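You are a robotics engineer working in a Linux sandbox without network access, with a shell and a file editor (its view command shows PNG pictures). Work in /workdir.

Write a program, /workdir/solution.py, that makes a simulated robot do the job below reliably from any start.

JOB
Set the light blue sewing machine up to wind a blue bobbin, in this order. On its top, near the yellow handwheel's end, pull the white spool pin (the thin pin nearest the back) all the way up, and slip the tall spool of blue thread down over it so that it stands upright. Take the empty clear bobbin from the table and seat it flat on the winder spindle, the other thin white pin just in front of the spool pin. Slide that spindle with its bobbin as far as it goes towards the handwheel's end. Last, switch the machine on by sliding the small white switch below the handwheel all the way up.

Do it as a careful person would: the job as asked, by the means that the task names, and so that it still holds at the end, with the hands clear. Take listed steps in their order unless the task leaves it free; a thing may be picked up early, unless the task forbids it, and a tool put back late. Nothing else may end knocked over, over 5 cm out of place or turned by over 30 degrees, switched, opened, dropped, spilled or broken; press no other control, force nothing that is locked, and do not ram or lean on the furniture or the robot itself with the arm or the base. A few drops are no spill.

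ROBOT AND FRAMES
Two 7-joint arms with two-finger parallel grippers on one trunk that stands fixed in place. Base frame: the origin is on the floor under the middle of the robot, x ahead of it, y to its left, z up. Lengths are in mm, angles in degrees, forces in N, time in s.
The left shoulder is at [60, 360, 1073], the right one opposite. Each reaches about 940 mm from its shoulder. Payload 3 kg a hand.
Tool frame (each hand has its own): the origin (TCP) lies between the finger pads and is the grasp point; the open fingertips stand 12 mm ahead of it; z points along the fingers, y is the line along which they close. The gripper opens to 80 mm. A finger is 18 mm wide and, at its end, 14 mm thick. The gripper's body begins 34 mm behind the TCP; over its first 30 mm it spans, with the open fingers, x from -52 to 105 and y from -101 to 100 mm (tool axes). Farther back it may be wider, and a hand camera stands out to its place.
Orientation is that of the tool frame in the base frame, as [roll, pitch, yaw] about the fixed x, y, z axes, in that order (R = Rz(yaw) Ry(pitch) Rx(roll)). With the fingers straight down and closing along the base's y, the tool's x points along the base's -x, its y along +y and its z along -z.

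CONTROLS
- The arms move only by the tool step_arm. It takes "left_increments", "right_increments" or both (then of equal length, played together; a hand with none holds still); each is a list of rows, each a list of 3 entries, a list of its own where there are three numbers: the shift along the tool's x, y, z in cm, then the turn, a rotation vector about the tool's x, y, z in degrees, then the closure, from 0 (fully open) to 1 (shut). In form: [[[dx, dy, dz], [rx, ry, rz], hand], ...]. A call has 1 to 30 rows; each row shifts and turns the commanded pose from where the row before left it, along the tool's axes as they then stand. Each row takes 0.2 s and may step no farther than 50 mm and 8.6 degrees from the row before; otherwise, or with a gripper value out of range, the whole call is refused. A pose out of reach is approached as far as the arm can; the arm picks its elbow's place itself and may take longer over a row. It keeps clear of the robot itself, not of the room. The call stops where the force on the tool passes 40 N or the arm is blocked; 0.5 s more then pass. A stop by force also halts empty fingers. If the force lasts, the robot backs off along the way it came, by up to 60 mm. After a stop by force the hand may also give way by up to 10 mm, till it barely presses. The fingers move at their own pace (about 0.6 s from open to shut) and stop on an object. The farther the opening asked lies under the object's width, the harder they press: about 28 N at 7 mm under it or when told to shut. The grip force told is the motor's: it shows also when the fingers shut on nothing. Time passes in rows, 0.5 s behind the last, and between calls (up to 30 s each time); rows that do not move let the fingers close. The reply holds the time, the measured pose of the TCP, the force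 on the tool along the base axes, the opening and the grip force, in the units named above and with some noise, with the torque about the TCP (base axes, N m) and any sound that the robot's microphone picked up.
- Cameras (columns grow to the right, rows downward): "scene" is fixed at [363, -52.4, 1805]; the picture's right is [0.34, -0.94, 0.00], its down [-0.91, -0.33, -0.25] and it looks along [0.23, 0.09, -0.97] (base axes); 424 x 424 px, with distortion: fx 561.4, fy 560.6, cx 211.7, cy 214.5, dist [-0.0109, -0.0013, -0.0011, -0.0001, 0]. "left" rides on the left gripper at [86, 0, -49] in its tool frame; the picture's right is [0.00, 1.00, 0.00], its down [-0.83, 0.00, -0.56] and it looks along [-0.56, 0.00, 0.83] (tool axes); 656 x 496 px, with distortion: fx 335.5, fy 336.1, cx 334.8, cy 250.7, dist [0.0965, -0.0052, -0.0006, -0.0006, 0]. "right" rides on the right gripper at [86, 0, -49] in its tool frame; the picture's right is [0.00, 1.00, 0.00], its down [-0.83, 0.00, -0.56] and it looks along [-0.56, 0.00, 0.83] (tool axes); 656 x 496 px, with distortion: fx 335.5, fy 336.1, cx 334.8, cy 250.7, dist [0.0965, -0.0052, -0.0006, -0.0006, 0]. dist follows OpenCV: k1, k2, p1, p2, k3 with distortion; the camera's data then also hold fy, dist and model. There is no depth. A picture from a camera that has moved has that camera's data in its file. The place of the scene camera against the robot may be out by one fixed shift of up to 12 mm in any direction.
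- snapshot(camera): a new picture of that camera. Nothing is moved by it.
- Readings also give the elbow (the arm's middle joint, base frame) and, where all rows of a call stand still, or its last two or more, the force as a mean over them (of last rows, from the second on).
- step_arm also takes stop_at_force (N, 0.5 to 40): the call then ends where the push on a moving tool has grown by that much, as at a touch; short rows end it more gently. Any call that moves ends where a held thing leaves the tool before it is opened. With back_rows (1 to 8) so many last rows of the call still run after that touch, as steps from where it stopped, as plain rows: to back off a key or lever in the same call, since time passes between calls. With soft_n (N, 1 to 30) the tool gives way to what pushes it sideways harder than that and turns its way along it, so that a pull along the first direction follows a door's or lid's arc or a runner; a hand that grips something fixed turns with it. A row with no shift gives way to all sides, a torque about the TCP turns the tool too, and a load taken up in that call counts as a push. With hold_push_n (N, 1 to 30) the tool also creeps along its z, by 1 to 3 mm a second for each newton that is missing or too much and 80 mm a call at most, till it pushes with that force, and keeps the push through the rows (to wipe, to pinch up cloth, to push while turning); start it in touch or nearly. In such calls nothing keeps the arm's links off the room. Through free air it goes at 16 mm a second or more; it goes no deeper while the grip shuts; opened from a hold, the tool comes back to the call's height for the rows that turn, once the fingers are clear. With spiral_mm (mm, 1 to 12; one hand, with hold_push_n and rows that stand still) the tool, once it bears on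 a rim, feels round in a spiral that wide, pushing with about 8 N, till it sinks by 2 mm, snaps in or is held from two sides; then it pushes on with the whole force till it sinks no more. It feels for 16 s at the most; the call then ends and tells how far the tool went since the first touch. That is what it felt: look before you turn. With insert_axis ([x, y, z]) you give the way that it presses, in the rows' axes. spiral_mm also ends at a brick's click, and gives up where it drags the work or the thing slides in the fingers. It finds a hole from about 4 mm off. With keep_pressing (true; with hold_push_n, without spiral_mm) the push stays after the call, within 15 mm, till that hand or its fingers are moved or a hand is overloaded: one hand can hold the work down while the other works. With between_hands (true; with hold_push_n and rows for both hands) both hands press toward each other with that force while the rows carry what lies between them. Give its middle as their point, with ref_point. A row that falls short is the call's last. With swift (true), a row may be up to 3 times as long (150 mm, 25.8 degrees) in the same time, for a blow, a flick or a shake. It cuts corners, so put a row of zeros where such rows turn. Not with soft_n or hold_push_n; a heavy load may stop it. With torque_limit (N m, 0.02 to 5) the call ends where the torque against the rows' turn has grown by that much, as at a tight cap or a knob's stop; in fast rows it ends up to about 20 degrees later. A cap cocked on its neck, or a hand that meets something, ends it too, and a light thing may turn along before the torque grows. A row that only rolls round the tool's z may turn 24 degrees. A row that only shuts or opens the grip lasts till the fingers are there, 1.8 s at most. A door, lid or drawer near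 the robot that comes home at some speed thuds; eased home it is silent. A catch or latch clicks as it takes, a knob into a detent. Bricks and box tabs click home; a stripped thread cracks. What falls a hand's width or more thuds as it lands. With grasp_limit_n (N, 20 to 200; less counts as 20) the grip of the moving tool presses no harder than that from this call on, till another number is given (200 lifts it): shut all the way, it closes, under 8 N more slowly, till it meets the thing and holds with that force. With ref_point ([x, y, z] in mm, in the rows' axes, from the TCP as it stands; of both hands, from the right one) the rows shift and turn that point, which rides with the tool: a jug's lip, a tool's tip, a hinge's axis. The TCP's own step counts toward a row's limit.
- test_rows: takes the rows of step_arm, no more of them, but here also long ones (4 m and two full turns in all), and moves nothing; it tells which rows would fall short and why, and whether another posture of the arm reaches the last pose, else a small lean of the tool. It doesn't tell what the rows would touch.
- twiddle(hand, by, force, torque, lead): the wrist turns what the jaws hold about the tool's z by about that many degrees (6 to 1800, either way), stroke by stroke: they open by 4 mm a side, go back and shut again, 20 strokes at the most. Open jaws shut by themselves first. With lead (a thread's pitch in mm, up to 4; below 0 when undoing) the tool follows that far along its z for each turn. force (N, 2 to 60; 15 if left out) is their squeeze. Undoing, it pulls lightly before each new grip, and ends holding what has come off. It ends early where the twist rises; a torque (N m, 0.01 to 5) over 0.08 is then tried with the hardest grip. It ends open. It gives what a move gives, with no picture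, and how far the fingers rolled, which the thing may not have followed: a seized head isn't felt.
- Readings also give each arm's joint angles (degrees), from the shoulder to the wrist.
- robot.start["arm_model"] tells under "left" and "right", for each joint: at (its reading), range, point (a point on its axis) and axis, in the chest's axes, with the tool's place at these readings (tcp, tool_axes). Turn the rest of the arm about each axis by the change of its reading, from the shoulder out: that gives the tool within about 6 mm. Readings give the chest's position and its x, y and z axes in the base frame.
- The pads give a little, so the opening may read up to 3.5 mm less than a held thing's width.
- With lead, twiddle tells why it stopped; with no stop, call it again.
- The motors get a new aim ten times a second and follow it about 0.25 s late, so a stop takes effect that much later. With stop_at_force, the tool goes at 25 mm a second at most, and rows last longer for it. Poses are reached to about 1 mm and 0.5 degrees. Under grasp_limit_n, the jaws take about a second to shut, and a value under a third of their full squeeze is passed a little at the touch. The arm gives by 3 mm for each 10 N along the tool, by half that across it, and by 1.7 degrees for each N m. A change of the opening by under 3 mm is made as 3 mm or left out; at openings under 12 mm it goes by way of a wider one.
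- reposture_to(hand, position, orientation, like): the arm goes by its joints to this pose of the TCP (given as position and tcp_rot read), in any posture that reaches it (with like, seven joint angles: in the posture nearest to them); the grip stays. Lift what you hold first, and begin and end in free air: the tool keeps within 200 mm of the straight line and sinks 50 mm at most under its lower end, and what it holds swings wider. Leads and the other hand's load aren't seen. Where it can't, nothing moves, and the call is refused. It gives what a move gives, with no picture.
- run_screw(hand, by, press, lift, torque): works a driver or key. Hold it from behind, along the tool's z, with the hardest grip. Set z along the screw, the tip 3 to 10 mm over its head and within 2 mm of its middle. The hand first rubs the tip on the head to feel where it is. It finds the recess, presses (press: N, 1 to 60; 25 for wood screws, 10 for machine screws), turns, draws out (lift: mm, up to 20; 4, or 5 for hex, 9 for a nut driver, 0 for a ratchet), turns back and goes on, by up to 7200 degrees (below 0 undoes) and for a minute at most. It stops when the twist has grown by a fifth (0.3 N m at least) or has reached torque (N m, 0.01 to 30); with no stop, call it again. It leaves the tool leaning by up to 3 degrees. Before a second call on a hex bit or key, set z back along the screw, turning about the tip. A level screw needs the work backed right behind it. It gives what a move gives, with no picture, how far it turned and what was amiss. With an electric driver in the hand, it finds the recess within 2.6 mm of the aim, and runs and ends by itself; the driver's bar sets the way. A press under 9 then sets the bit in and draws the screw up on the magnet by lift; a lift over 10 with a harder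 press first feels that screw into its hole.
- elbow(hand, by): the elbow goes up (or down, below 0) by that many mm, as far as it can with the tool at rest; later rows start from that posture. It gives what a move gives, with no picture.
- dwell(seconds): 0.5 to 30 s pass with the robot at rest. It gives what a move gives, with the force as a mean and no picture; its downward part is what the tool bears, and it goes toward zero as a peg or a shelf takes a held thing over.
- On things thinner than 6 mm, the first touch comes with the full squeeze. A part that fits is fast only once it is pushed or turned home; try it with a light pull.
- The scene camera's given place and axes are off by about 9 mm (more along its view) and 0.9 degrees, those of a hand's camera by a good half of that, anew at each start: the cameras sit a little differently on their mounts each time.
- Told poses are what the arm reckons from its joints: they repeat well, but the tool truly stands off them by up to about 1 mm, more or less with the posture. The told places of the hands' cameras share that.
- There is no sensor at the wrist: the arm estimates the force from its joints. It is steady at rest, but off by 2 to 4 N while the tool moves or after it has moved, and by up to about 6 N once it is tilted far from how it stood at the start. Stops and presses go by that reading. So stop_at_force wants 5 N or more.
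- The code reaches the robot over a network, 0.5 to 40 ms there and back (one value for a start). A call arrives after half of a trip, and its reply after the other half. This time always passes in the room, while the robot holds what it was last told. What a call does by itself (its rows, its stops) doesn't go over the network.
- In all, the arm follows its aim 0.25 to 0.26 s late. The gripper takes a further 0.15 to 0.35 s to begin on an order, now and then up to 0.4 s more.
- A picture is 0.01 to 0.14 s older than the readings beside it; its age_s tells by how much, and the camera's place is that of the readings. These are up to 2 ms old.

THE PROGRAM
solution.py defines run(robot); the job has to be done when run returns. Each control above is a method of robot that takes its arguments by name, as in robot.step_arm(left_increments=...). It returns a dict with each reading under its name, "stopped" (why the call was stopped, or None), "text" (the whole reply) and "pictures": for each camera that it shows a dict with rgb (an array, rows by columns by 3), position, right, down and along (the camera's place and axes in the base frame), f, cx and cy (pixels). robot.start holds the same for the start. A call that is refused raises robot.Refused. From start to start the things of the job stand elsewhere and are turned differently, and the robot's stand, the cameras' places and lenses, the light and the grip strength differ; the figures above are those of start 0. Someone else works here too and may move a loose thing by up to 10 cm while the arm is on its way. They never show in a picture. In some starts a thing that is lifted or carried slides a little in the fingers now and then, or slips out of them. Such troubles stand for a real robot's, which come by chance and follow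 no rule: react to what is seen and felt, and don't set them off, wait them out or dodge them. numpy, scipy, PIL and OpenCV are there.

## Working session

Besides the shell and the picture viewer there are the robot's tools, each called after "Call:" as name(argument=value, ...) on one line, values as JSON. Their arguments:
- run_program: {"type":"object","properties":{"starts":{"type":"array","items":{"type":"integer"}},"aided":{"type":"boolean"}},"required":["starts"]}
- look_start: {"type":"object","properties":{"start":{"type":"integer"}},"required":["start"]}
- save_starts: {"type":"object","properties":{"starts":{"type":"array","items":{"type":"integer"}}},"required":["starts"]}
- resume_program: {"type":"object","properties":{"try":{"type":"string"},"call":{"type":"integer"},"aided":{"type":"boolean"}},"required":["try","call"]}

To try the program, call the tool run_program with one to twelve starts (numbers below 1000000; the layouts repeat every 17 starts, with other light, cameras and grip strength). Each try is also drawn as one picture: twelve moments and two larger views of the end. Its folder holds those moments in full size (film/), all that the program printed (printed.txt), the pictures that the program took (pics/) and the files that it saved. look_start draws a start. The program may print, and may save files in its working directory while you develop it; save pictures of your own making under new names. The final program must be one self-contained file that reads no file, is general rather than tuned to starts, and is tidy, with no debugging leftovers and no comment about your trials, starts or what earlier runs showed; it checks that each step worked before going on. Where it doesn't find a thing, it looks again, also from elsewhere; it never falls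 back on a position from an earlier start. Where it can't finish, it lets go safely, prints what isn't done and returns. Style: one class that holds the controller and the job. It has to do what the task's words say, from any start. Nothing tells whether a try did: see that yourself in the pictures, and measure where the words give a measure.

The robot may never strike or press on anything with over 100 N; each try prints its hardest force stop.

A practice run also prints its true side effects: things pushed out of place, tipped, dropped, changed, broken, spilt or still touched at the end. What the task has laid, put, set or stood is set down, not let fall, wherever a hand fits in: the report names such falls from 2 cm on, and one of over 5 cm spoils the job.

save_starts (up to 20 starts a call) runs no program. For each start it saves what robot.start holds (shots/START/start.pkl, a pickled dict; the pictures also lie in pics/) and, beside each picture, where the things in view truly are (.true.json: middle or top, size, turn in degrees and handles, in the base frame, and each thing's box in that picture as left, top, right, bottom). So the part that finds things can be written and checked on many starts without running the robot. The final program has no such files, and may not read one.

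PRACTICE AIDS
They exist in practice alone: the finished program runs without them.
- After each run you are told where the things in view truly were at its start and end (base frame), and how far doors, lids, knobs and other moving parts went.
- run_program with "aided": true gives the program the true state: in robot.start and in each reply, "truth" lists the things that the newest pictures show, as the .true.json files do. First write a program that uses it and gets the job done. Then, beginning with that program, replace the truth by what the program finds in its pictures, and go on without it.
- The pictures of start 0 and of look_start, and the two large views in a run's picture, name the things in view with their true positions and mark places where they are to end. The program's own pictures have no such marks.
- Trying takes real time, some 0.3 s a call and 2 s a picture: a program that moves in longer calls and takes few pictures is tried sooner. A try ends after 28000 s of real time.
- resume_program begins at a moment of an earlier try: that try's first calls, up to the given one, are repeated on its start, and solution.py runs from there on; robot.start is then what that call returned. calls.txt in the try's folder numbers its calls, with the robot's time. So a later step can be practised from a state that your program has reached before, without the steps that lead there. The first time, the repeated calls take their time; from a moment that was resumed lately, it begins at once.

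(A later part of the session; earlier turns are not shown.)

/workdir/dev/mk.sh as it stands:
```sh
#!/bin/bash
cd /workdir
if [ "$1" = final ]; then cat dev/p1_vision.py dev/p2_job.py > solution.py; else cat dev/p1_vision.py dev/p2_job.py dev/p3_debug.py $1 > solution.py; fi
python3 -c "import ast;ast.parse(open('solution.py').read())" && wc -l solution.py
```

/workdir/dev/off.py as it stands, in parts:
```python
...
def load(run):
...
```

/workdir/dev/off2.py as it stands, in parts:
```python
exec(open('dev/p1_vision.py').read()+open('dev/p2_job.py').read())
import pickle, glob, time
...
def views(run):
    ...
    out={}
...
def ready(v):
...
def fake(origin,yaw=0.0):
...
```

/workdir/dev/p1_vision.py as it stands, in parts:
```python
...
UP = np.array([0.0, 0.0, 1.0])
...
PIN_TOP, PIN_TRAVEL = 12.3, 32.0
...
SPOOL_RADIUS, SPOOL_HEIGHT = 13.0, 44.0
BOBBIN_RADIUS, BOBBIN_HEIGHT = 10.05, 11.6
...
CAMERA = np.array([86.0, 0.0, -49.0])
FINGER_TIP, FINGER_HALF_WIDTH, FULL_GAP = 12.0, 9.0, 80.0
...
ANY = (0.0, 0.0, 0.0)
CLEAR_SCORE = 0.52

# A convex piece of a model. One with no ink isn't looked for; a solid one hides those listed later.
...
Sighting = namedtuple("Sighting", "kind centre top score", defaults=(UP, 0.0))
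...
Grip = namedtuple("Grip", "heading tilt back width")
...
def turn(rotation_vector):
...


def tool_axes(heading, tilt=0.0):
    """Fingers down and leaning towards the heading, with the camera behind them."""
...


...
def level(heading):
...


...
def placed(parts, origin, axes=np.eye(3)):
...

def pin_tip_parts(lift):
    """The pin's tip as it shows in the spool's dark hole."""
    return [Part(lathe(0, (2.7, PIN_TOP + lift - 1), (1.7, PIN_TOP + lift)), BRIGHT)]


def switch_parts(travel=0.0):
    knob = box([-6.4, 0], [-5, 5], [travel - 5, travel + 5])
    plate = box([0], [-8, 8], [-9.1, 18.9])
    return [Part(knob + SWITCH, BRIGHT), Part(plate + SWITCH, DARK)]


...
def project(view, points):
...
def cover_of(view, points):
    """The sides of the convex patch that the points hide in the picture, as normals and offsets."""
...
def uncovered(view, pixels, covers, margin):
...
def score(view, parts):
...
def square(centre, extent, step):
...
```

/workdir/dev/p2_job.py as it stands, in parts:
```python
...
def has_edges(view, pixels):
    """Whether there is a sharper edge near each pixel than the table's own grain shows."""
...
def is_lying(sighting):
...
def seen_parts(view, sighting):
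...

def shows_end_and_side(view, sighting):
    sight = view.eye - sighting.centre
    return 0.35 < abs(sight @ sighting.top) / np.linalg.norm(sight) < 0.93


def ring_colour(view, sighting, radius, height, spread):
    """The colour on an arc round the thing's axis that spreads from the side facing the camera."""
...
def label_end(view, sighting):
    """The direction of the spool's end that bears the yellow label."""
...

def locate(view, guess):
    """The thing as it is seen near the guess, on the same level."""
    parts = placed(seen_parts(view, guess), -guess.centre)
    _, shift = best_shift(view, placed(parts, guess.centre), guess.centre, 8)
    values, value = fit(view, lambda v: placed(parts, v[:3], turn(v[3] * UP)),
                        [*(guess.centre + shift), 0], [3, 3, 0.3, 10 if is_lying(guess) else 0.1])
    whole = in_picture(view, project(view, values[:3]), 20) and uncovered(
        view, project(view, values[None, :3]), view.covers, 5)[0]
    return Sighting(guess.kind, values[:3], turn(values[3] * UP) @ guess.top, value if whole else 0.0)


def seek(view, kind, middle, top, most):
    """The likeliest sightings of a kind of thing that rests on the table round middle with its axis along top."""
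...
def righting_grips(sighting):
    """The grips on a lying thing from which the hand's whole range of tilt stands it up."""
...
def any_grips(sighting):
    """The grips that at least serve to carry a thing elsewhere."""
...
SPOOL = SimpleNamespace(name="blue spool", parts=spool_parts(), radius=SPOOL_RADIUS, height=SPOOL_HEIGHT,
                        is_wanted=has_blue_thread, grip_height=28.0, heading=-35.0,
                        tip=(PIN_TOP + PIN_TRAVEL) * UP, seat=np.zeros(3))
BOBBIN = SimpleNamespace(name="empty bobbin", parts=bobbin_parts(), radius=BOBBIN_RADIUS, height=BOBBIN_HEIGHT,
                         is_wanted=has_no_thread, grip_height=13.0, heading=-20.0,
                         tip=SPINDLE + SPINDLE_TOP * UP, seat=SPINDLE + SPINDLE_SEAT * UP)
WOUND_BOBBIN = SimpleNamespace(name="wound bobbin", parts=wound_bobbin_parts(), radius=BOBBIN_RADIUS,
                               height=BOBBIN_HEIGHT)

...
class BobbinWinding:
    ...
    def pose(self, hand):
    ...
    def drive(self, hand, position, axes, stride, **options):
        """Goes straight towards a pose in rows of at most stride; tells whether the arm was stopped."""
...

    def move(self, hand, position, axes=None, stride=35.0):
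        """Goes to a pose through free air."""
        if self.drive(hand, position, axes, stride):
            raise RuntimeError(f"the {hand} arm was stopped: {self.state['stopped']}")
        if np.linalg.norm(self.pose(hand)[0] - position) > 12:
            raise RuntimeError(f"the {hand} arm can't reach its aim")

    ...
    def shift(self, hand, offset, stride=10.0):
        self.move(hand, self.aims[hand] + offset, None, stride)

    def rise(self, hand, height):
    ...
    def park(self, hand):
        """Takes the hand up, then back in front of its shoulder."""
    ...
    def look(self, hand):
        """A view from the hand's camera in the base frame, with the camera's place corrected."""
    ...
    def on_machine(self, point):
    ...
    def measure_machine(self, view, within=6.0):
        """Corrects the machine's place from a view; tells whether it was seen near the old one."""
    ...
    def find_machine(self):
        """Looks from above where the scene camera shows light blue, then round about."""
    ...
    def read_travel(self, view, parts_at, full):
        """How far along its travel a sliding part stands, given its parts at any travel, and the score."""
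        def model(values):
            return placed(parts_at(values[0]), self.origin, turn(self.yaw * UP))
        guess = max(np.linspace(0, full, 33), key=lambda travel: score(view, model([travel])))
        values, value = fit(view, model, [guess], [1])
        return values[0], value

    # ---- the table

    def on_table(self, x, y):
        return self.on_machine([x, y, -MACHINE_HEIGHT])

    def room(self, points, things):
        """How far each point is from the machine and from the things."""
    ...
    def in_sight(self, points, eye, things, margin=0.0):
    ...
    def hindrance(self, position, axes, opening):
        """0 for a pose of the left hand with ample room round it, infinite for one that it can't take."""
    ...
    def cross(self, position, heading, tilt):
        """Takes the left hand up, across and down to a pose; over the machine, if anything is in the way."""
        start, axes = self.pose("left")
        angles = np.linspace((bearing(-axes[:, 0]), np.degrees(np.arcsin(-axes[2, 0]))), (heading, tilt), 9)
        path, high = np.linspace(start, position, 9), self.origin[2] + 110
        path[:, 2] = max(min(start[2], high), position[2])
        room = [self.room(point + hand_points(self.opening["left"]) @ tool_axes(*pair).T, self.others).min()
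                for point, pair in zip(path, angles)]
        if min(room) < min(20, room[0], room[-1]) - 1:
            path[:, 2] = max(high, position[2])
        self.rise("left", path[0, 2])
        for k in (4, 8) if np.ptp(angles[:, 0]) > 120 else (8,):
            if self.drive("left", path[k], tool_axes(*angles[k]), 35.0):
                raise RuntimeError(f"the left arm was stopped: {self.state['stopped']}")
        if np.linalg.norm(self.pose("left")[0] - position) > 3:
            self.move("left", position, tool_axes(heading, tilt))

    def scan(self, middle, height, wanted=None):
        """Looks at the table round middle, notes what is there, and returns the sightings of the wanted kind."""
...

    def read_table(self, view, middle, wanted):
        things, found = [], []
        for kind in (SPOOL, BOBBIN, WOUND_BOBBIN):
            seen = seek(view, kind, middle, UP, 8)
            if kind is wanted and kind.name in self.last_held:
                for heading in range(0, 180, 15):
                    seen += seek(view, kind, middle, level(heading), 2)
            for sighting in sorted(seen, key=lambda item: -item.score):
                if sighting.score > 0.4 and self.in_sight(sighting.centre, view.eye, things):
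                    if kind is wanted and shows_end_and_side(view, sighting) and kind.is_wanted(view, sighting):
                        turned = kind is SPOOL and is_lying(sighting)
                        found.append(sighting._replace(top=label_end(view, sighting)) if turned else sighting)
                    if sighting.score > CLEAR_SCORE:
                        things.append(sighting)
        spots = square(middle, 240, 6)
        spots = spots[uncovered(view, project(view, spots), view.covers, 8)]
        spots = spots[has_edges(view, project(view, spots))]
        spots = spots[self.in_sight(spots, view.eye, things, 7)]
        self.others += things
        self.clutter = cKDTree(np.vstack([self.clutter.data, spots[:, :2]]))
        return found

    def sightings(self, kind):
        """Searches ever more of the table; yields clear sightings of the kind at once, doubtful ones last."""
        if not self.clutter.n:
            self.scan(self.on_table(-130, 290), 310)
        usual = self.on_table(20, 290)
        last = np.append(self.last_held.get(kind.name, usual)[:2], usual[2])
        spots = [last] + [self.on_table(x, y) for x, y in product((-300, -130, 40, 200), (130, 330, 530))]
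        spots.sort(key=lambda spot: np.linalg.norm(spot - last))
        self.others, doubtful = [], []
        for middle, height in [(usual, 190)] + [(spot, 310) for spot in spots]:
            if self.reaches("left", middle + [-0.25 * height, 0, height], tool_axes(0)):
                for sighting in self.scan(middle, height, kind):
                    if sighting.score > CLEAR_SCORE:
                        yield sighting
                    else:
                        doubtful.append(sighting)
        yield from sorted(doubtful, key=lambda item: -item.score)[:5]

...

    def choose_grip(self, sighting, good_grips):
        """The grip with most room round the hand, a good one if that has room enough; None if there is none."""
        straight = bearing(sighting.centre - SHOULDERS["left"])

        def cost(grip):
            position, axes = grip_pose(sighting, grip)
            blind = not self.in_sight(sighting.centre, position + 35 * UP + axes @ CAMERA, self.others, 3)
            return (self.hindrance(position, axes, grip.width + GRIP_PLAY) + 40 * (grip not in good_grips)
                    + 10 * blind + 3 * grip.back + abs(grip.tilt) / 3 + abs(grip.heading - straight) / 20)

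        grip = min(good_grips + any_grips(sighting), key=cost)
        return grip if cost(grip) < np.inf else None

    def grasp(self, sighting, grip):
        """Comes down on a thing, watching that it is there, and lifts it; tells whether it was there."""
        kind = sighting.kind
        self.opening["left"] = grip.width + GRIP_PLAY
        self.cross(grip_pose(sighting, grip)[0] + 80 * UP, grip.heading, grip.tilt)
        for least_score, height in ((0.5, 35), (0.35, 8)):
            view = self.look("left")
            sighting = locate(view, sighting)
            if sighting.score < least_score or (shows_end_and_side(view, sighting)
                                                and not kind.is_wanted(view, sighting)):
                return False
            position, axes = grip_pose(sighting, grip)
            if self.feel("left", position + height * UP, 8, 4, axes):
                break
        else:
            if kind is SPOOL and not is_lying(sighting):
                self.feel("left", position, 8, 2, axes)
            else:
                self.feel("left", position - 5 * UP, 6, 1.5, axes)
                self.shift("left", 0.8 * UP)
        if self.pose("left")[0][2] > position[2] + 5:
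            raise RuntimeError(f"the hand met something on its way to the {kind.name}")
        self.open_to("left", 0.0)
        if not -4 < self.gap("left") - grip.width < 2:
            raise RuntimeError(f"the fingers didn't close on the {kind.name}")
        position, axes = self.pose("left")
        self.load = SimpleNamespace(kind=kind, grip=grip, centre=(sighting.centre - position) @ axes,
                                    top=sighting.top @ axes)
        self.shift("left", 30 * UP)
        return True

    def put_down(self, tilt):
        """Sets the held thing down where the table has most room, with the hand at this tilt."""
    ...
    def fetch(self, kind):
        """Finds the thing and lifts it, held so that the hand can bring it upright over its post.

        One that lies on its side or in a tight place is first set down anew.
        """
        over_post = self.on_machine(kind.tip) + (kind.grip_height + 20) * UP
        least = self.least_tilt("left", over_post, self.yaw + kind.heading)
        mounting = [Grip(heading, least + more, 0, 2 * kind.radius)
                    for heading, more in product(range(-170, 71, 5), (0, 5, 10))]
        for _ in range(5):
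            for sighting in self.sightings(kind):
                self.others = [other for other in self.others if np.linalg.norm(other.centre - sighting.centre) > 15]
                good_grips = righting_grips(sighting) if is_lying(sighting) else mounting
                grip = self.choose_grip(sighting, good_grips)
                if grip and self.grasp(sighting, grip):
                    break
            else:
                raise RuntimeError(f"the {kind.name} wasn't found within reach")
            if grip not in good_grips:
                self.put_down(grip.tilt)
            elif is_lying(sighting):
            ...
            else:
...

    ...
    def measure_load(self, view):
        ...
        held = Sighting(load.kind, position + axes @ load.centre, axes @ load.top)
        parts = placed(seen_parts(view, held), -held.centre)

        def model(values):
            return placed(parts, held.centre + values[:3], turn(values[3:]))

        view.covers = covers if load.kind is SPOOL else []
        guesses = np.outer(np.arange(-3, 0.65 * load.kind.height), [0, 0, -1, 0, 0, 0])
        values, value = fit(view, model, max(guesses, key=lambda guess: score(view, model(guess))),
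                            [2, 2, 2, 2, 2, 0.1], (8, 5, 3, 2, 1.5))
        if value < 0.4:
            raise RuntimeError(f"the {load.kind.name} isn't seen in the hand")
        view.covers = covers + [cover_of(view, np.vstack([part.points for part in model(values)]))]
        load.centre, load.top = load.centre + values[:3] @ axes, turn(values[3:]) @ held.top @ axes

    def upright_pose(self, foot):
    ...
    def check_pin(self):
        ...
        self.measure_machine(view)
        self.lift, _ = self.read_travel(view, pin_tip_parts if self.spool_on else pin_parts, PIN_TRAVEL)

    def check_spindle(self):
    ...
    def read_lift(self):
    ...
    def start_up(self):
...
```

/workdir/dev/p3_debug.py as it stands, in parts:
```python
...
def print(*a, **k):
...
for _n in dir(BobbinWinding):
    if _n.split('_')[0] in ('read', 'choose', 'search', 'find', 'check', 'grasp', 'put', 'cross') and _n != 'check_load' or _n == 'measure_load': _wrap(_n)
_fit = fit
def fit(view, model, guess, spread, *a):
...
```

View /workdir/dev/a.png

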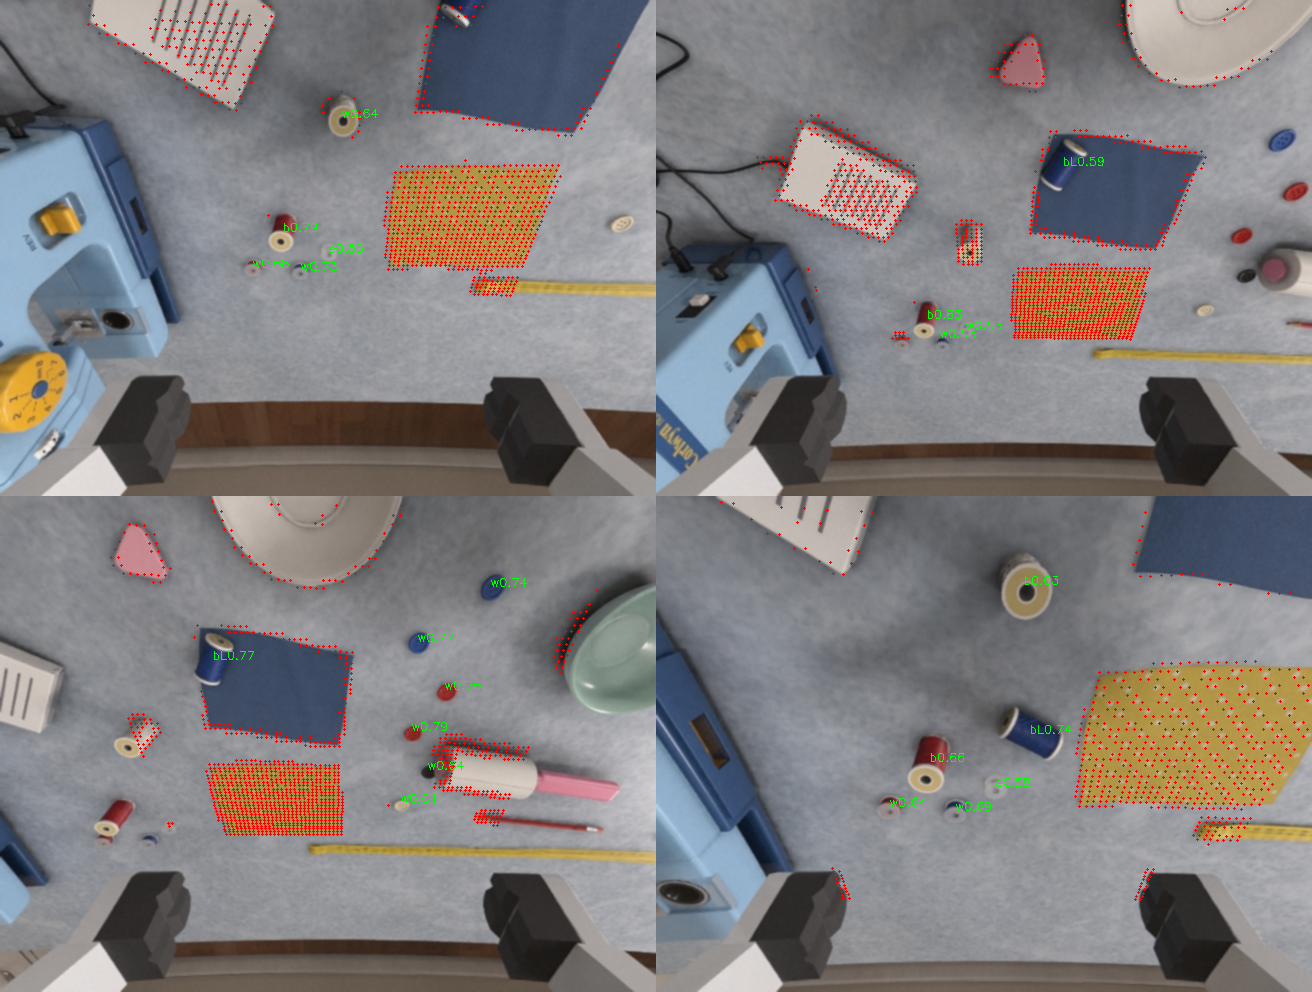

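```bash
cd /workdir && sed -n '/^427 .*check_pin/,$p' runs/013_start7/debug.txt | grep -v "read_travel" | sed -E 's/others .*clutter/clutter/; s/ +/ /g' | cut -c1-170 | awk 'NR<60'
```

```text
427 903.6 check_pin -> None on False lift 31.9 
429 907.7 cross [622.58 123.38 940.09] 0 0 -> None 
431 908.7 read_table view431 [670.08 123.38 750.09] blue spool -> [b(663,136,772 0.80)] clutter 20927 cpu 9.9
431 908.7 choose_grip b(663,136,772 0.80) [grips] -> Grip(h-50 t10 b0 w26) 
433 922.4 cross [663.2 136.03 858.03] -50 10 -> None 
 fit locate pic 435 [663.73 136.72 772.13 0. ] 0.84
436 926.3 feel left [663.73 136.72 813.13] 8 4 h-50/t10.0 -> False | at [663.8, 136.4, 813.6] F [1.8, -3.4, 3.6] gap 37.4 
 fit locate pic 438 [663.95 136.5 772.01 -0. ] 0.82
439 929.4 feel left [663.95 136.5 786.01] 8 4 h-50/t10.0 -> False | at [663.8, 136.5, 787.0] F [2.2, -1.4, 2.5] gap 37.4 
440 930.9 feel left [663.95 136.5 778.01] 8 2 h-50/t10.0 -> False | at [663.4, 135.9, 777.5] F [3.8, -0.9, 3.2] gap 37.4 
441 932.3 open_to left 0.00 -> None | at [663.3, 135.9, 777.6] F [3.8, -0.8, 3.0] gap 23.8 
442 933.4 grasp b(663,136,772 0.80) Grip(h-50 t10 b0 w26) -> True 
 fit measure_load pic 444 [ 0.07 -0.36 -1.34 -2.62 -1.71 0. ] 0.66
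444 934.4 measure_load view444 -> None centre [0.92 0.71 6.88] top [-0.12 0.01 -0.99] 
446 939.9 cross [ 650.07 -167.32 1094.32] -34.93 10 -> None 
 fit measure_load pic 448 [-2.03 1.59 3.06 -4.82 -2.93 0. ] 0.54
448 941.0 measure_load view448 -> None centre [2.91 0.84 3.41] top [-0.03 0.05 -1. ] 
 fit measure_machine pic 448 [ 650.28 -166.47 986.3 0. 0.25 0.08] 0.71
449 943.1 feel left [ 652. -168.9 1061.04] 8 4 h-35/t3.1 -> False | at [651.1, -167.7, 1071.9] F [3.4, -0.5, 0.7] gap 23.8 
 foot blue spool [-0.25 0.09 60.04]
 fit measure_load pic 451 [-0.36 0.03 0.04 -1.28 -2.99 0. ] 0.50
451 944.2 measure_load view451 -> None centre [3.22 0.66 3.34] top [ 0.03 0.03 -1. ] 
 fit measure_machine pic 451 [ 650.21 -166.71 986.16 0. 0.24 0.06] 0.67
452 945.2 feel left [ 652.44 -169.23 1060.69] 8 4 h-35/t2.5 -> False | at [651.0, -167.5, 1071.6] F [3.7, -0.4, 1.1] gap 23.8 
 foot blue spool [ 0.38 0.51 60.01]
 fit measure_load pic 454 [-0.38 0.37 -1.62 -2.14 -2.43 0. ] 0.59
454 946.2 measure_load view454 -> None centre [3.86 0.7 4.92] top [ 0.08 0.04 -1. ] 
 fit measure_machine pic 454 [ 650.18 -166.65 986.15 0.01 0.25 0.11] 0.68
455 947.3 feel left [ 653.09 -169.77 1062.01] 8 4 h-35/t5.2 -> False | at [650.7, -166.2, 1071.6] F [1.8, -1.1, -0.7] gap 23.8 
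 foot blue spool [-0.03 1.21 58.55]
 fit measure_load pic 457 [-0.13 0.46 -0.59 -0.84 -1.79 0. ] 0.58
457 948.4 measure_load view457 -> None centre [4.27 0.99 5.49] top [ 0.12 0.03 -0.99] 
 fit measure_machine pic 457 [ 650.18 -166.44 985.98 0.02 0.24 0.09] 0.69
458 949.4 feel left [ 653.42 -170.13 1062.21] 8 4 h-35/t6.8 -> False | at [650.7, -166.2, 1071.8] F [2.0, -0.7, 2.4] gap 23.8 
 foot blue spool [ 0.41 1.48 58.46]
 fit measure_load pic 460 [-0.17 0.17 -0.05 -0.69 -0.49 0. ] 0.58
460 950.4 measure_load view460 -> None centre [4.51 1.03 5.53] top [ 0.13 0.04 -0.99] 
 fit measure_machine pic 460 [ 650.18 -166.47 985.91 -0.02 0.25 0.1 ] 0.69
461 951.4 feel left [ 653.62 -170.39 1062.08] 8 4 h-35/t7.6 -> False | at [650.7, -166.2, 1071.8] F [2.0, -0.8, 2.6] gap 23.8 
 foot blue spool [ 0.45 1.44 58.54]
462 954.0 feel left [ 653.62 -170.39 1058.78] 6 1.50 h-35/t7.6 -> False | at [644.1, -161.5, 1065.4] F [2.9, -1.6, 3.6] gap 23.8 
 foot blue spool [-8.79 1.5 52.15]
 fit measure_load pic 464 [-0.05 -0.38 0.49 -0.18 1.12 -0. ] 0.58
464 955.0 measure_load view464 -> None centre [4.33 0.7 5.03] top [ 0.12 0.05 -0.99] 
Setback: the blue spool doesn't go down onto its seat
 ! put_down 10 the left arm can't reach its aim
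Setback: the left arm can't reach its aim
 ! put_down 10 the left arm can't reach its aim
Setback: the left arm can't reach its aim
 ! put_down 10 the left arm can't reach its aim
Setback: the left arm can't reach its aim
 ! put_down 10 the left arm can't reach its aim
Setback: the left arm can't reach its aim
 ! put_down 10 the left arm can't reach its aim
Setback: the left arm can't reach its aim
 ! put_down 10 the left arm can't reach its aim
Setback: the left arm can't reach its aim
 ! put_down 10 the left arm can't reach its aim
Setback: the left arm can't reach its aim
```

```bash
cd /workdir && python3 dev/show.py runs/013_start7 4 360 1.7 444,335,380 448,335,380 454,335,380 460,335,380 125,335,380 runs/013_start15 79,335,380 83,335,380 260,335,380
```

```text
(no output)
```

View /workdir/dev/a.png

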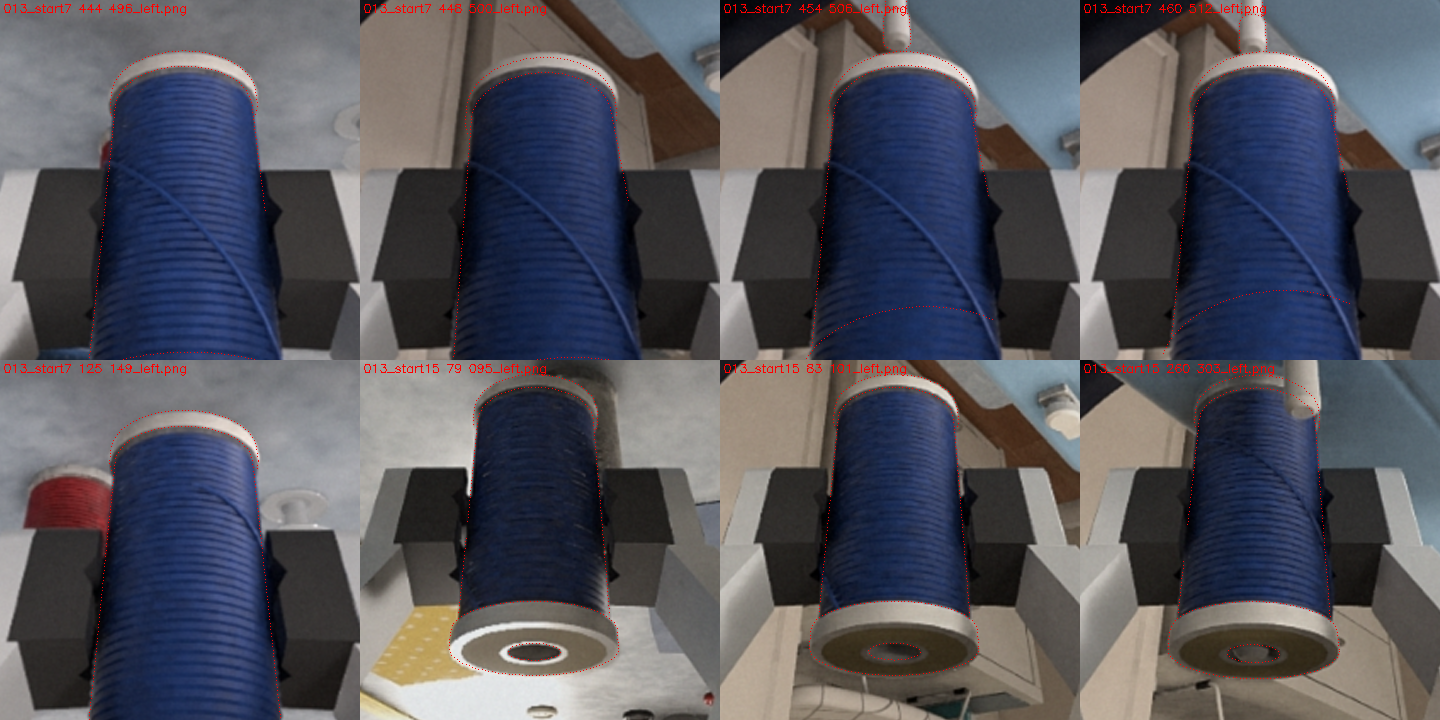

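```bash
cd /workdir && for r in runs/011_start{5,6,8,10,12,26} runs/013_start0 runs/013_start15; do echo $r; grep -E "fit measure_load|choose_grip" $r/debug.txt | sed -E 's/ +/ /g; s/.*choose_grip.*/--/; s/ fit measure_load pic//' | tr '\n' '|' | cut -c1-700; echo; done; for s in 0 1 2 3 4 5 6 7 8 9 10 11 12 13 14 15 16; do python3 -c "
import json,glob;d=json.load(open(glob.glob('shots/$s/pics/*left.json')[0]));print($s,d.get('f'),d.get('cx'),d.get('cy'),d.get('size',d.get('width')),end='; ')"; done
```

```text
runs/011_start5
--|--| 65 [ 4.62 -0.39 12.57 0.14 2.26 -0.18] 0.64| 69 [ 4.84 -0.15 12.75 0. 0.05 -0.4 ] 0.65|--| 102 [ 1.58 -0.3 9.26 0.76 0.4 -0.06] 0.69| 105 [ 1.62 -0.25 8.95 0.43 0.67 -0.33] 0.66| 111 [ 1.42 -0.35 9.47 -0.44 -1.59 0.26] 0.66|

runs/011_start6
--| 50 [ 1.01 -0.09 12.95 -0.17 0.21 0.52] 0.77| 55 [ 1. -0.18 12.57 0.07 0.08 0.36] 0.74|--| 89 [-0.31 -0.1 7.5 0.05 0.14 -0.16] 0.74| 94 [-0.13 0.3 7.97 0. -0.06 -0.07] 0.75| 100 [-0.03 -0.06 7.7 -0.1 -0.15 0. ] 0.83|

runs/011_start8
--| 51 [ 0.72 -0.3 13.23 0.12 0.22 -0.16] 0.76| 56 [ 1.16 -0.15 13.28 -0.21 -0.02 -0.24] 0.77|--|--| 107 [ 1.45 0.14 8.64 0.02 0.18 -0.05] 0.74| 112 [ 1.61 -0.31 8.59 0.33 0.02 -0.1 ] 0.71| 118 [ 1.26 -0.16 8.83 -0.29 -1.15 0.15] 0.69|

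runs/011_start10
--| 52 [ 2.57 0.76 12.29 0.09 1.08 -0.37] 0.73| 57 [ 2.4 0.46 12.28 -0.17 -0.08 -0.61] 0.68|--|--| 110 [-0.25 0.32 8.18 0.55 1.33 0.04] 0.81| 115 [-0.3 0.43 8.14 -0.17 -0.51 -0.07] 0.77| 121 [-0.05 0.29 8.04 -0.21 -0.1 0.15] 0.85|

runs/011_start12
--| 52 [ 1.86 0.1 12.59 -0.1 0.25 -0.62] 0.76| 57 [ 1.73 0.32 12.44 -0.11 -0.01 -0.18] 0.73|--| 89 [ 0.37 0.14 8.02 0.18 0.24 -0.01] 0.75| 93 [ 0.65 0.22 9.81 0.18 -0.23 -0.12] 0.77| 98 [ 0.48 -0.12 9.79 0.04 0.04 -0.09] 0.75| 104 [ 0.49 0.04 9.88 -0.28 -0.28 0.01] 0.84|

runs/011_start26
--|--| 62 [ 2.49 0.61 11.87 0.23 0.64 0.15] 0.69| 67 [ 2.51 0.3 12.08 -0.06 0. -0.22] 0.65|--| 101 [-1.32 -0. 7.05 0.46 0.5 0.05] 0.73| 106 [-1.61 0.38 6.59 -0.32 -0.36 0.07] 0.69| 112 [-1.2 0.05 6.96 -0.07 -0.19 0.1 ] 0.81|

runs/013_start0
--| 62 [ 0.66 0. -0.4 0.43 1.03 -0. ] 0.67| 66 [-0.53 0.25 0.41 -0.28 -0.63 0. ] 0.77| 69 [-0.04 0.05 -0.22 0.06 -0.01 -0. ] 0.74| 77 [-0.15 0.16 1.02 -1.34 -1.78 -0. ] 0.63|--| 101 [-0.92 -0.19 -0.21 0.51 0.32 -0. ] 0.80| 105 [ 0.3 0.75 0.42 -0.02 -0.32 -0. ] 0.77| 108 [ 0.01 -0.21 -0.28 -0.1 -0.04 -0. ] 0.73| 114 [-0.04 -0.04 0.41 0.02 -0.24 -0. ] 0.83|

runs/013_start15
--|--| 79 [ 1.07 -0.09 -0.04 -0.8 0.09 0. ] 0.73| 83 [-0.14 0.82 -0.24 0.1 0.04 -0. ] 0.62| 86 [ 0.18 0.3 0.02 -0.12 0. 0. ] 0.62| 94 [ 1.52 -0.92 -0.42 -0.29 -0.96 0. ] 0.50|--| 139 [-0.59 -0.07 -0.06 0.18 0.4 0. ] 0.60|--|--|--| 245 [-0.43 -0.22 0.25 -0.73 0.2 0. ] 0.77| 249 [-0.1 0.69 -0.18 -0.14 0.03 0. ] 0.65| 252 [ 0.04 0.39 0.1 0.12 -0.13 0. ] 0.62| 260 [ 0.99 -1.09 -0.16 -0.12 -0.64 0. ] 0.49|--| 284 [ 0.41 0.47 -0.32 -0.56 0.84 -0. ] 0.63| 288 [-0.39 0.43 0.32 -0.17 -0.67 0. ] 0.77| 291 [-0.23 -0.24 0.17 0.11 0.05 0. ] 0.72| 299 [-0.01 0.31 0.34 0.03 -0.27 -0. ] 0.80|

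0 335.5 334.8 250.7 None; 1 335.5 334.8 250.7 None; 2 335.5 334.8 250.7 None; 3 335.5 334.8 250.7 None; 4 335.5 334.8 250.7 None; 5 335.5 334.8 250.7 None; 6 335.5 334.8 250.7 None; 7 335.5 334.8 250.7 None; 8 335.5 334.8 250.7 None; 9 335.5 334.8 250.7 None; 10 335.5 334.8 250.7 None; 11 335.5 334.8 250.7 None; 12 335.5 334.8 250.7 None; 13 335.5 334.8 250.7 None; 14 335.5 334.8 250.7 None; 15 335.5 334.8 250.7 None; 16 335.5 334.8 250.7 None; 
```

```bash
cd /workdir && cat > dev/t5.py <<'EOF'
exec(open('dev/off2.py').read())
for run in sorted(glob.glob('runs/011_*'))+sorted(glob.glob('runs/013_*')):
    V=views(run); v=[v for v in V.values() if 'left' in v.file][-1]
    P=np.array(v.state['left_position']); R=Rotation.from_euler('xyz',v.state['left_tcp_rot'],degrees=True).as_matrix()
    print(run,(v.eye-P)@R,R.T@v.axes[:,2],np.diag(v.lens)[:2],v.lens[:2,2],cv2.imread(v.file).shape, 'tcp px',project(v,P))
EOF
python3 dev/t5.py
```

```text
runs/011_start10 [ 88.35   1.46 -57.16] [-0.56  0.    0.83] [335.5 336.1] [334.8 250.7] (496, 656, 3) tcp px [330.1  394.96]
runs/011_start12 [ 82.81   4.92 -43.66] [-0.56  0.01  0.83] [335.5 336.1] [334.8 250.7] (496, 656, 3) tcp px [310.74 434.26]
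runs/011_start13 [ 88.83  -3.9  -48.09] [-0.56  0.    0.83] [335.5 336.1] [334.8 250.7] (496, 656, 3) tcp px [346.48 430.55]
runs/011_start14 [ 85.39  -3.55 -50.82] [-0.56  0.    0.83] [335.5 336.1] [334.8 250.7] (496, 656, 3) tcp px [345.7  411.09]
runs/011_start15 [ 89.11   0.94 -61.74] [-0.56  0.    0.83] [335.5 336.1] [334.8 250.7] (496, 656, 3) tcp px [331.2  382.18]
runs/011_start16 [ 86.77  -4.46 -45.6 ] [-0.56  0.    0.83] [335.5 336.1] [334.8 250.7] (496, 656, 3) tcp px [352.57 435.62]
runs/011_start26 [ 85.17  -4.43 -50.12] [-0.56  0.    0.83] [335.5 336.1] [334.8 250.7] (496, 656, 3) tcp px [350.5  413.15]
runs/011_start28 [ 81.46   0.21 -51.23] [-0.56  0.    0.83] [335.5 336.1] [334.8 250.7] (496, 656, 3) tcp px [332.39 401.56]
runs/011_start5 [ 75.3   -3.68 -44.69] [-0.56  0.    0.83] [335.5 336.1] [334.8 250.7] (496, 656, 3) tcp px [350.26 412.05]
runs/011_start6 [ 87.1   -0.1  -52.69] [-0.56 -0.    0.83] [335.5 336.1] [334.8 250.7] (496, 656, 3) tcp px [336.17 407.5 ]
runs/011_start7 [ 81.27  -0.98 -43.26] [-0.56  0.    0.83] [335.5 336.1] [334.8 250.7] (496, 656, 3) tcp px [336.75 434.11]
runs/011_start8 [ 90.49   2.18 -49.48] [-0.56  0.    0.83] [335.5 336.1] [334.8 250.7] (496, 656, 3) tcp px [326.41 428.01]
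runs/013_start0 [ 87.97   0.34 -48.14] [-0.56  0.    0.83] [335.5 336.1] [334.8 250.7] (496, 656, 3) tcp px [332.82 428.52]
runs/013_start15 [ 89.06   0.67 -61.26] [-0.56  0.    0.83] [335.5 336.1] [334.8 250.7] (496, 656, 3) tcp px [331.9  383.95]
runs/013_start7 [ 81.44  -1.   -43.41] [-0.56  0.    0.83] [335.5 336.1] [334.8 250.7] (496, 656, 3) tcp px [336.94 433.8 ]
```

```bash
cd /workdir && python3 - <<'EOF'
import re
p=open('dev/p2_job.py').read()
def rep(a,b,cnt=1):
    global p
    assert p.count(a)>=1,a
    if cnt==1: assert p.count(a)==1,(p.count(a),a)
    p=p.replace(a,b)

# in-hand fit: shift only
rep('''        def model(values):
            return placed(parts, held.centre + values[:3], turn(values[3:]))

        view.covers = covers if load.kind is SPOOL else []
        guesses = np.outer(np.arange(-3, 0.65 * load.kind.height), [0, 0, -1, 0, 0, 0])
        values, value = fit(view, model, max(guesses, key=lambda guess: score(view, model(guess))),
                            [2, 2, 2, 2, 2, 0.1], (8, 5, 3, 2, 1.5))
        if value < 0.4:
            raise RuntimeError(f"the {load.kind.name} isn't seen in the hand")
        view.covers = covers + [cover_of(view, np.vstack([part.points for part in model(values)]))]
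        load.centre, load.top = load.centre + values[:3] @ axes, turn(values[3:]) @ held.top @ axes
''','''        view.covers = covers if load.kind is SPOOL else []
        guesses = held.centre - np.outer(np.arange(-3, 0.65 * load.kind.height), UP)
        guess = max(guesses, key=lambda centre: score(view, placed(parts, centre)))
        centre, value = fit(view, lambda centre: placed(parts, centre), guess, [0.5, 0.5, 2], (8, 5, 3, 2, 1.5))
        if value < 0.4:
            raise RuntimeError(f"the {load.kind.name} isn't seen in the hand")
        view.covers = covers + [cover_of(view, centre + np.vstack([part.points for part in parts]))]
        load.centre = (centre - position) @ axes
''')
rep('''        parts = placed(seen_parts(view, held), -held.centre)

        view.covers''','''        parts = placed(seen_parts(view, held), -held.centre)
        view.covers''')
rep('''        self.load = SimpleNamespace(kind=kind, grip=grip, centre=(sighting.centre - position) @ axes,
                                    top=sighting.top @ axes)''','''        self.load = SimpleNamespace(kind=kind, grip=grip, centre=(sighting.centre - position) @ axes * [1, 0, 1],
                                    top=sighting.top @ axes)''')

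# pin tip
rep('''        self.lift, _ = self.read_travel(view, pin_tip_parts if self.spool_on else pin_parts, PIN_TRAVEL)
''','''        if self.spool_on:
            self.lift = PIN_TRAVEL if shows_pin_tip(view, Sighting(SPOOL, self.on_machine(SPOOL_HEIGHT / 2 * UP))) else 0.0
        else:
            self.lift, _ = self.read_travel(view, pin_parts, PIN_TRAVEL)
''')
rep('''def locate(view, guess):''','''def shows_pin_tip(view, sighting):
    """Whether the spool's dark hole is filled by the white tip of the raised pin."""
    tip, label = (ring_colour(view, sighting, radius, SPOOL_HEIGHT / 2, 180)[1] for radius in (0.8, 7.5))
    return tip > 0.85 * label


def locate(view, guess):''')

# shift doesn't insist on reach
rep('''    def move(self, hand, position, axes=None, stride=35.0):
        """Goes to a pose through free air."""
        if self.drive(hand, position, axes, stride):
            raise RuntimeError(f"the {hand} arm was stopped: {self.state['stopped']}")
        if np.linalg.norm(self.pose(hand)[0] - position) > 12:
''','''    def head_for(self, hand, position, axes=None, stride=35.0):
        """Goes through free air as near to a pose as the arm can."""
        if self.drive(hand, position, axes, stride):
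            raise RuntimeError(f"the {hand} arm was stopped: {self.state['stopped']}")

    def move(self, hand, position, axes=None, stride=35.0):
        self.head_for(hand, position, axes, stride)
        if np.linalg.norm(self.pose(hand)[0] - position) > 12:
''')
rep('''        self.move(hand, self.aims[hand] + offset, None, stride)''','''        self.head_for(hand, self.aims[hand] + offset, None, stride)''')
rep('''            if self.drive("left", path[k], tool_axes(*angles[k]), 35.0):
                raise RuntimeError(f"the left arm was stopped: {self.state['stopped']}")
''','''            self.head_for("left", path[k], tool_axes(*angles[k]))
''')

# table reading
a=p.index("    def read_table(self, view, middle, wanted):"); b=p.index("    def sightings(self, kind):")
p=p[:a]+'''    def read_table(self, view, middle, wanted):
        things, found = [], []
        for kind in (SPOOL, BOBBIN, WOUND_BOBBIN):
            seen = seek(view, kind, middle, UP, 8)
            if kind is wanted and kind.name in self.last_held:
                for heading in range(0, 180, 15):
                    seen += seek(view, kind, middle, level(heading), 2)
            for sighting in sorted(seen, key=lambda item: -item.score):
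                if sighting.score > 0.4 and self.in_sight(sighting.centre, view.eye, things):
                    if kind is wanted and shows_side(view, sighting) and kind.is_wanted(view, sighting):
                        found.append(sighting)
                    if sighting.score > kind.clear_score:
                        things.append(sighting)
        self.others += things
        self.note_clutter(view, middle, things)
        return found

    def note_clutter(self, view, middle, things):
        """Marks the spots round middle where the view shows anything but bare table and the known things."""
        def in_view(spots):
            return (abs(spots - middle).max(1) < 241) & uncovered(view, project(view, spots), view.covers, 16)

        spots = square(middle, 240, 6)
        spots = spots[in_view(spots)]
        spots = spots[has_edges(view, project(view, spots))]
        spots = spots[self.in_sight(spots, view.eye, things, 7)]
        old = np.c_[self.clutter.data, np.full(self.clutter.n, middle[2])]
        self.clutter = cKDTree(np.vstack([old[~in_view(old)], spots])[:, :2])

'''+p[b:]
rep('''def shows_end_and_side(view, sighting):
    sight = view.eye - sighting.centre
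    return 0.35 < abs(sight @ sighting.top) / np.linalg.norm(sight) < 0.93
''','''def shows_side(view, sighting):
    sight = view.eye - sighting.centre
    return abs(sight @ sighting.top) / np.linalg.norm(sight) < 0.93
''')
rep('''(shows_end_and_side(view, sighting)
                                                and not kind.is_wanted(view, sighting)):''','''(shows_side(view, sighting) and not kind.is_wanted(view, sighting)):''')
rep("if sighting.score > CLEAR_SCORE:","if sighting.score > kind.clear_score:")
rep("is_wanted=has_blue_thread, grip_height=28.0,","clear_score=0.47, is_wanted=has_blue_thread, grip_height=28.0,")
rep("is_wanted=has_no_thread, grip_height=13.0,","clear_score=0.52, is_wanted=has_no_thread, grip_height=13.0,")
rep('''                               height=BOBBIN_HEIGHT)''','''                               height=BOBBIN_HEIGHT, clear_score=0.52)''')

# closer look at lying things, and insisting on a good grip after a put-down
rep('''    def choose_grip(self, sighting, good_grips):
        """The grip with most room round the hand, a good one if that has room enough; None if there is none."""
''','''    def look_along(self, sighting):
        """A lying thing as it is seen from near by along its axis; a spool's top is the end with the label."""
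        position = sighting.centre + 90 * UP

        def cost(grip):
            axes = tool_axes(grip.heading, grip.tilt)
            return (self.hindrance(position, axes, FULL_GAP) + abs(grip.tilt)
                    + 50 * (not self.in_sight(sighting.centre, position + axes @ CAMERA, self.others, 3)))

        grip = min(any_grips(sighting), key=lambda grip: cost(grip) + 100 * (grip.width != 2 * sighting.kind.radius))
        if cost(grip) == np.inf:
            return sighting
        self.cross(position, grip.heading, grip.tilt)
        view = self.look("left")
        sighting = locate(view, sighting)
        return sighting._replace(top=label_end(view, sighting)) if sighting.kind is SPOOL else sighting

    def choose_grip(self, sighting, good_grips, bonus):
        """The grip with most room round the hand, with a bonus for the good ones; None if there is none."""
''')
rep("40 * (grip not in good_grips)","bonus * (grip not in good_grips)")
rep('''        for _ in range(5):
            for sighting in self.sightings(kind):
                self.others = [other for other in self.others if np.linalg.norm(other.centre - sighting.centre) > 15]
                good_grips = righting_grips(sighting) if is_lying(sighting) else mounting
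                grip = self.choose_grip(sighting, good_grips)
                if grip and self.grasp(sighting, grip):
''','''        for bonus in (40, 100, 200, 400, 800):
            for sighting in self.sightings(kind):
                self.others = [other for other in self.others if np.linalg.norm(other.centre - sighting.centre) > 15]
                if is_lying(sighting):
                    sighting = self.look_along(sighting)
                good_grips = righting_grips(sighting) if is_lying(sighting) else mounting
                grip = self.choose_grip(sighting, good_grips, bonus)
                if grip and sighting.score > 0.4 and self.grasp(sighting, grip):
''')
open('dev/p2_job.py','w').write(p)
p=open('dev/p1_vision.py').read()
a=p.index("def pin_tip_parts"); b=p.index("def switch_parts")
p=p[:a]+p[b:]
rep("CLEAR_SCORE = 0.52\n","")
open('dev/p1_vision.py','w').write(p)
p=open('dev/p3_debug.py').read()
rep("'put', 'cross') and","'put', 'cross') and _n != 'look' or _n == 'look_along' and")
rep("if _n.split('_')[0] in ('read', 'choose', 'search', 'find', 'check', 'grasp', 'put', 'cross') and _n != 'look' or _n == 'look_along' and _n != 'check_load' or _n == 'measure_load'","if _n.split('_')[0] in ('read', 'choose', 'search', 'find', 'check', 'grasp', 'put', 'cross') and _n != 'check_load' or _n in ('measure_load', 'look_along')")
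open('dev/p3_debug.py','w').write(p)
EOF
cat > dev/x3.py <<'EOF'

def _main(j):
    j.start_up(); j.find_machine(); j.read_lift(); j.park('right')
    s = next(j.sightings(BOBBIN))
    j.others = [o for o in j.others if np.linalg.norm(o.centre - s.centre) > 15]
    good = [Grip(h, 30, 0, 20.1) for h in range(-170, 71, 5)]
    g = j.choose_grip(s, good, 1000)
    j.grasp(s, g); j.put_down(-45)
    p = j.pose('left')[0]; print('PUT', p)
    j.rise('left', 950)
    for off, h in (((0, 0), 190), ((0, 0), 310), ((-100, 60), 310), ((60, -90), 310), ((-80, -80), 190), ((20, 100), 190)):
        j.others = []
        j.scan(np.array([p[0] + off[0], p[1] + off[1], 750]), h, BOBBIN)
    for hd in (0, -45, -90, 45):
        j.cross(np.array([p[0], p[1], 850]), hd, 0); j.look('left')
EOF
dev/mk.sh dev/x3.py
cat > dev/t3.py <<'EOF'
exec(open('dev/off2.py').read())
for run,n in (('runs/013_start15',100),('runs/013_start15',266),('runs/013_start7',86),('runs/013_start0',83)):
    v=ready(views(run)[n]); j=fake(v.origin,v.yaw); j.measure_machine(v)
    for d in ([0,0,0],[0,0,2],[0,0,4]):
        s=Sighting(SPOOL,j.on_machine(22*UP+d))
        print([round(float(ring_colour(v,s,r,22,180)[1])) for r in (0.8,7.5)],end=' ')
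    print()
EOF
python3 dev/t3.py
```

```text
1324 solution.py
[145, 120] [91, 121] [132, 126] 
[138, 116] [101, 115] [115, 117] 
[132, 114] [67, 113] [77, 116] 
[185, 161] [148, 161] [100, 165] 
```

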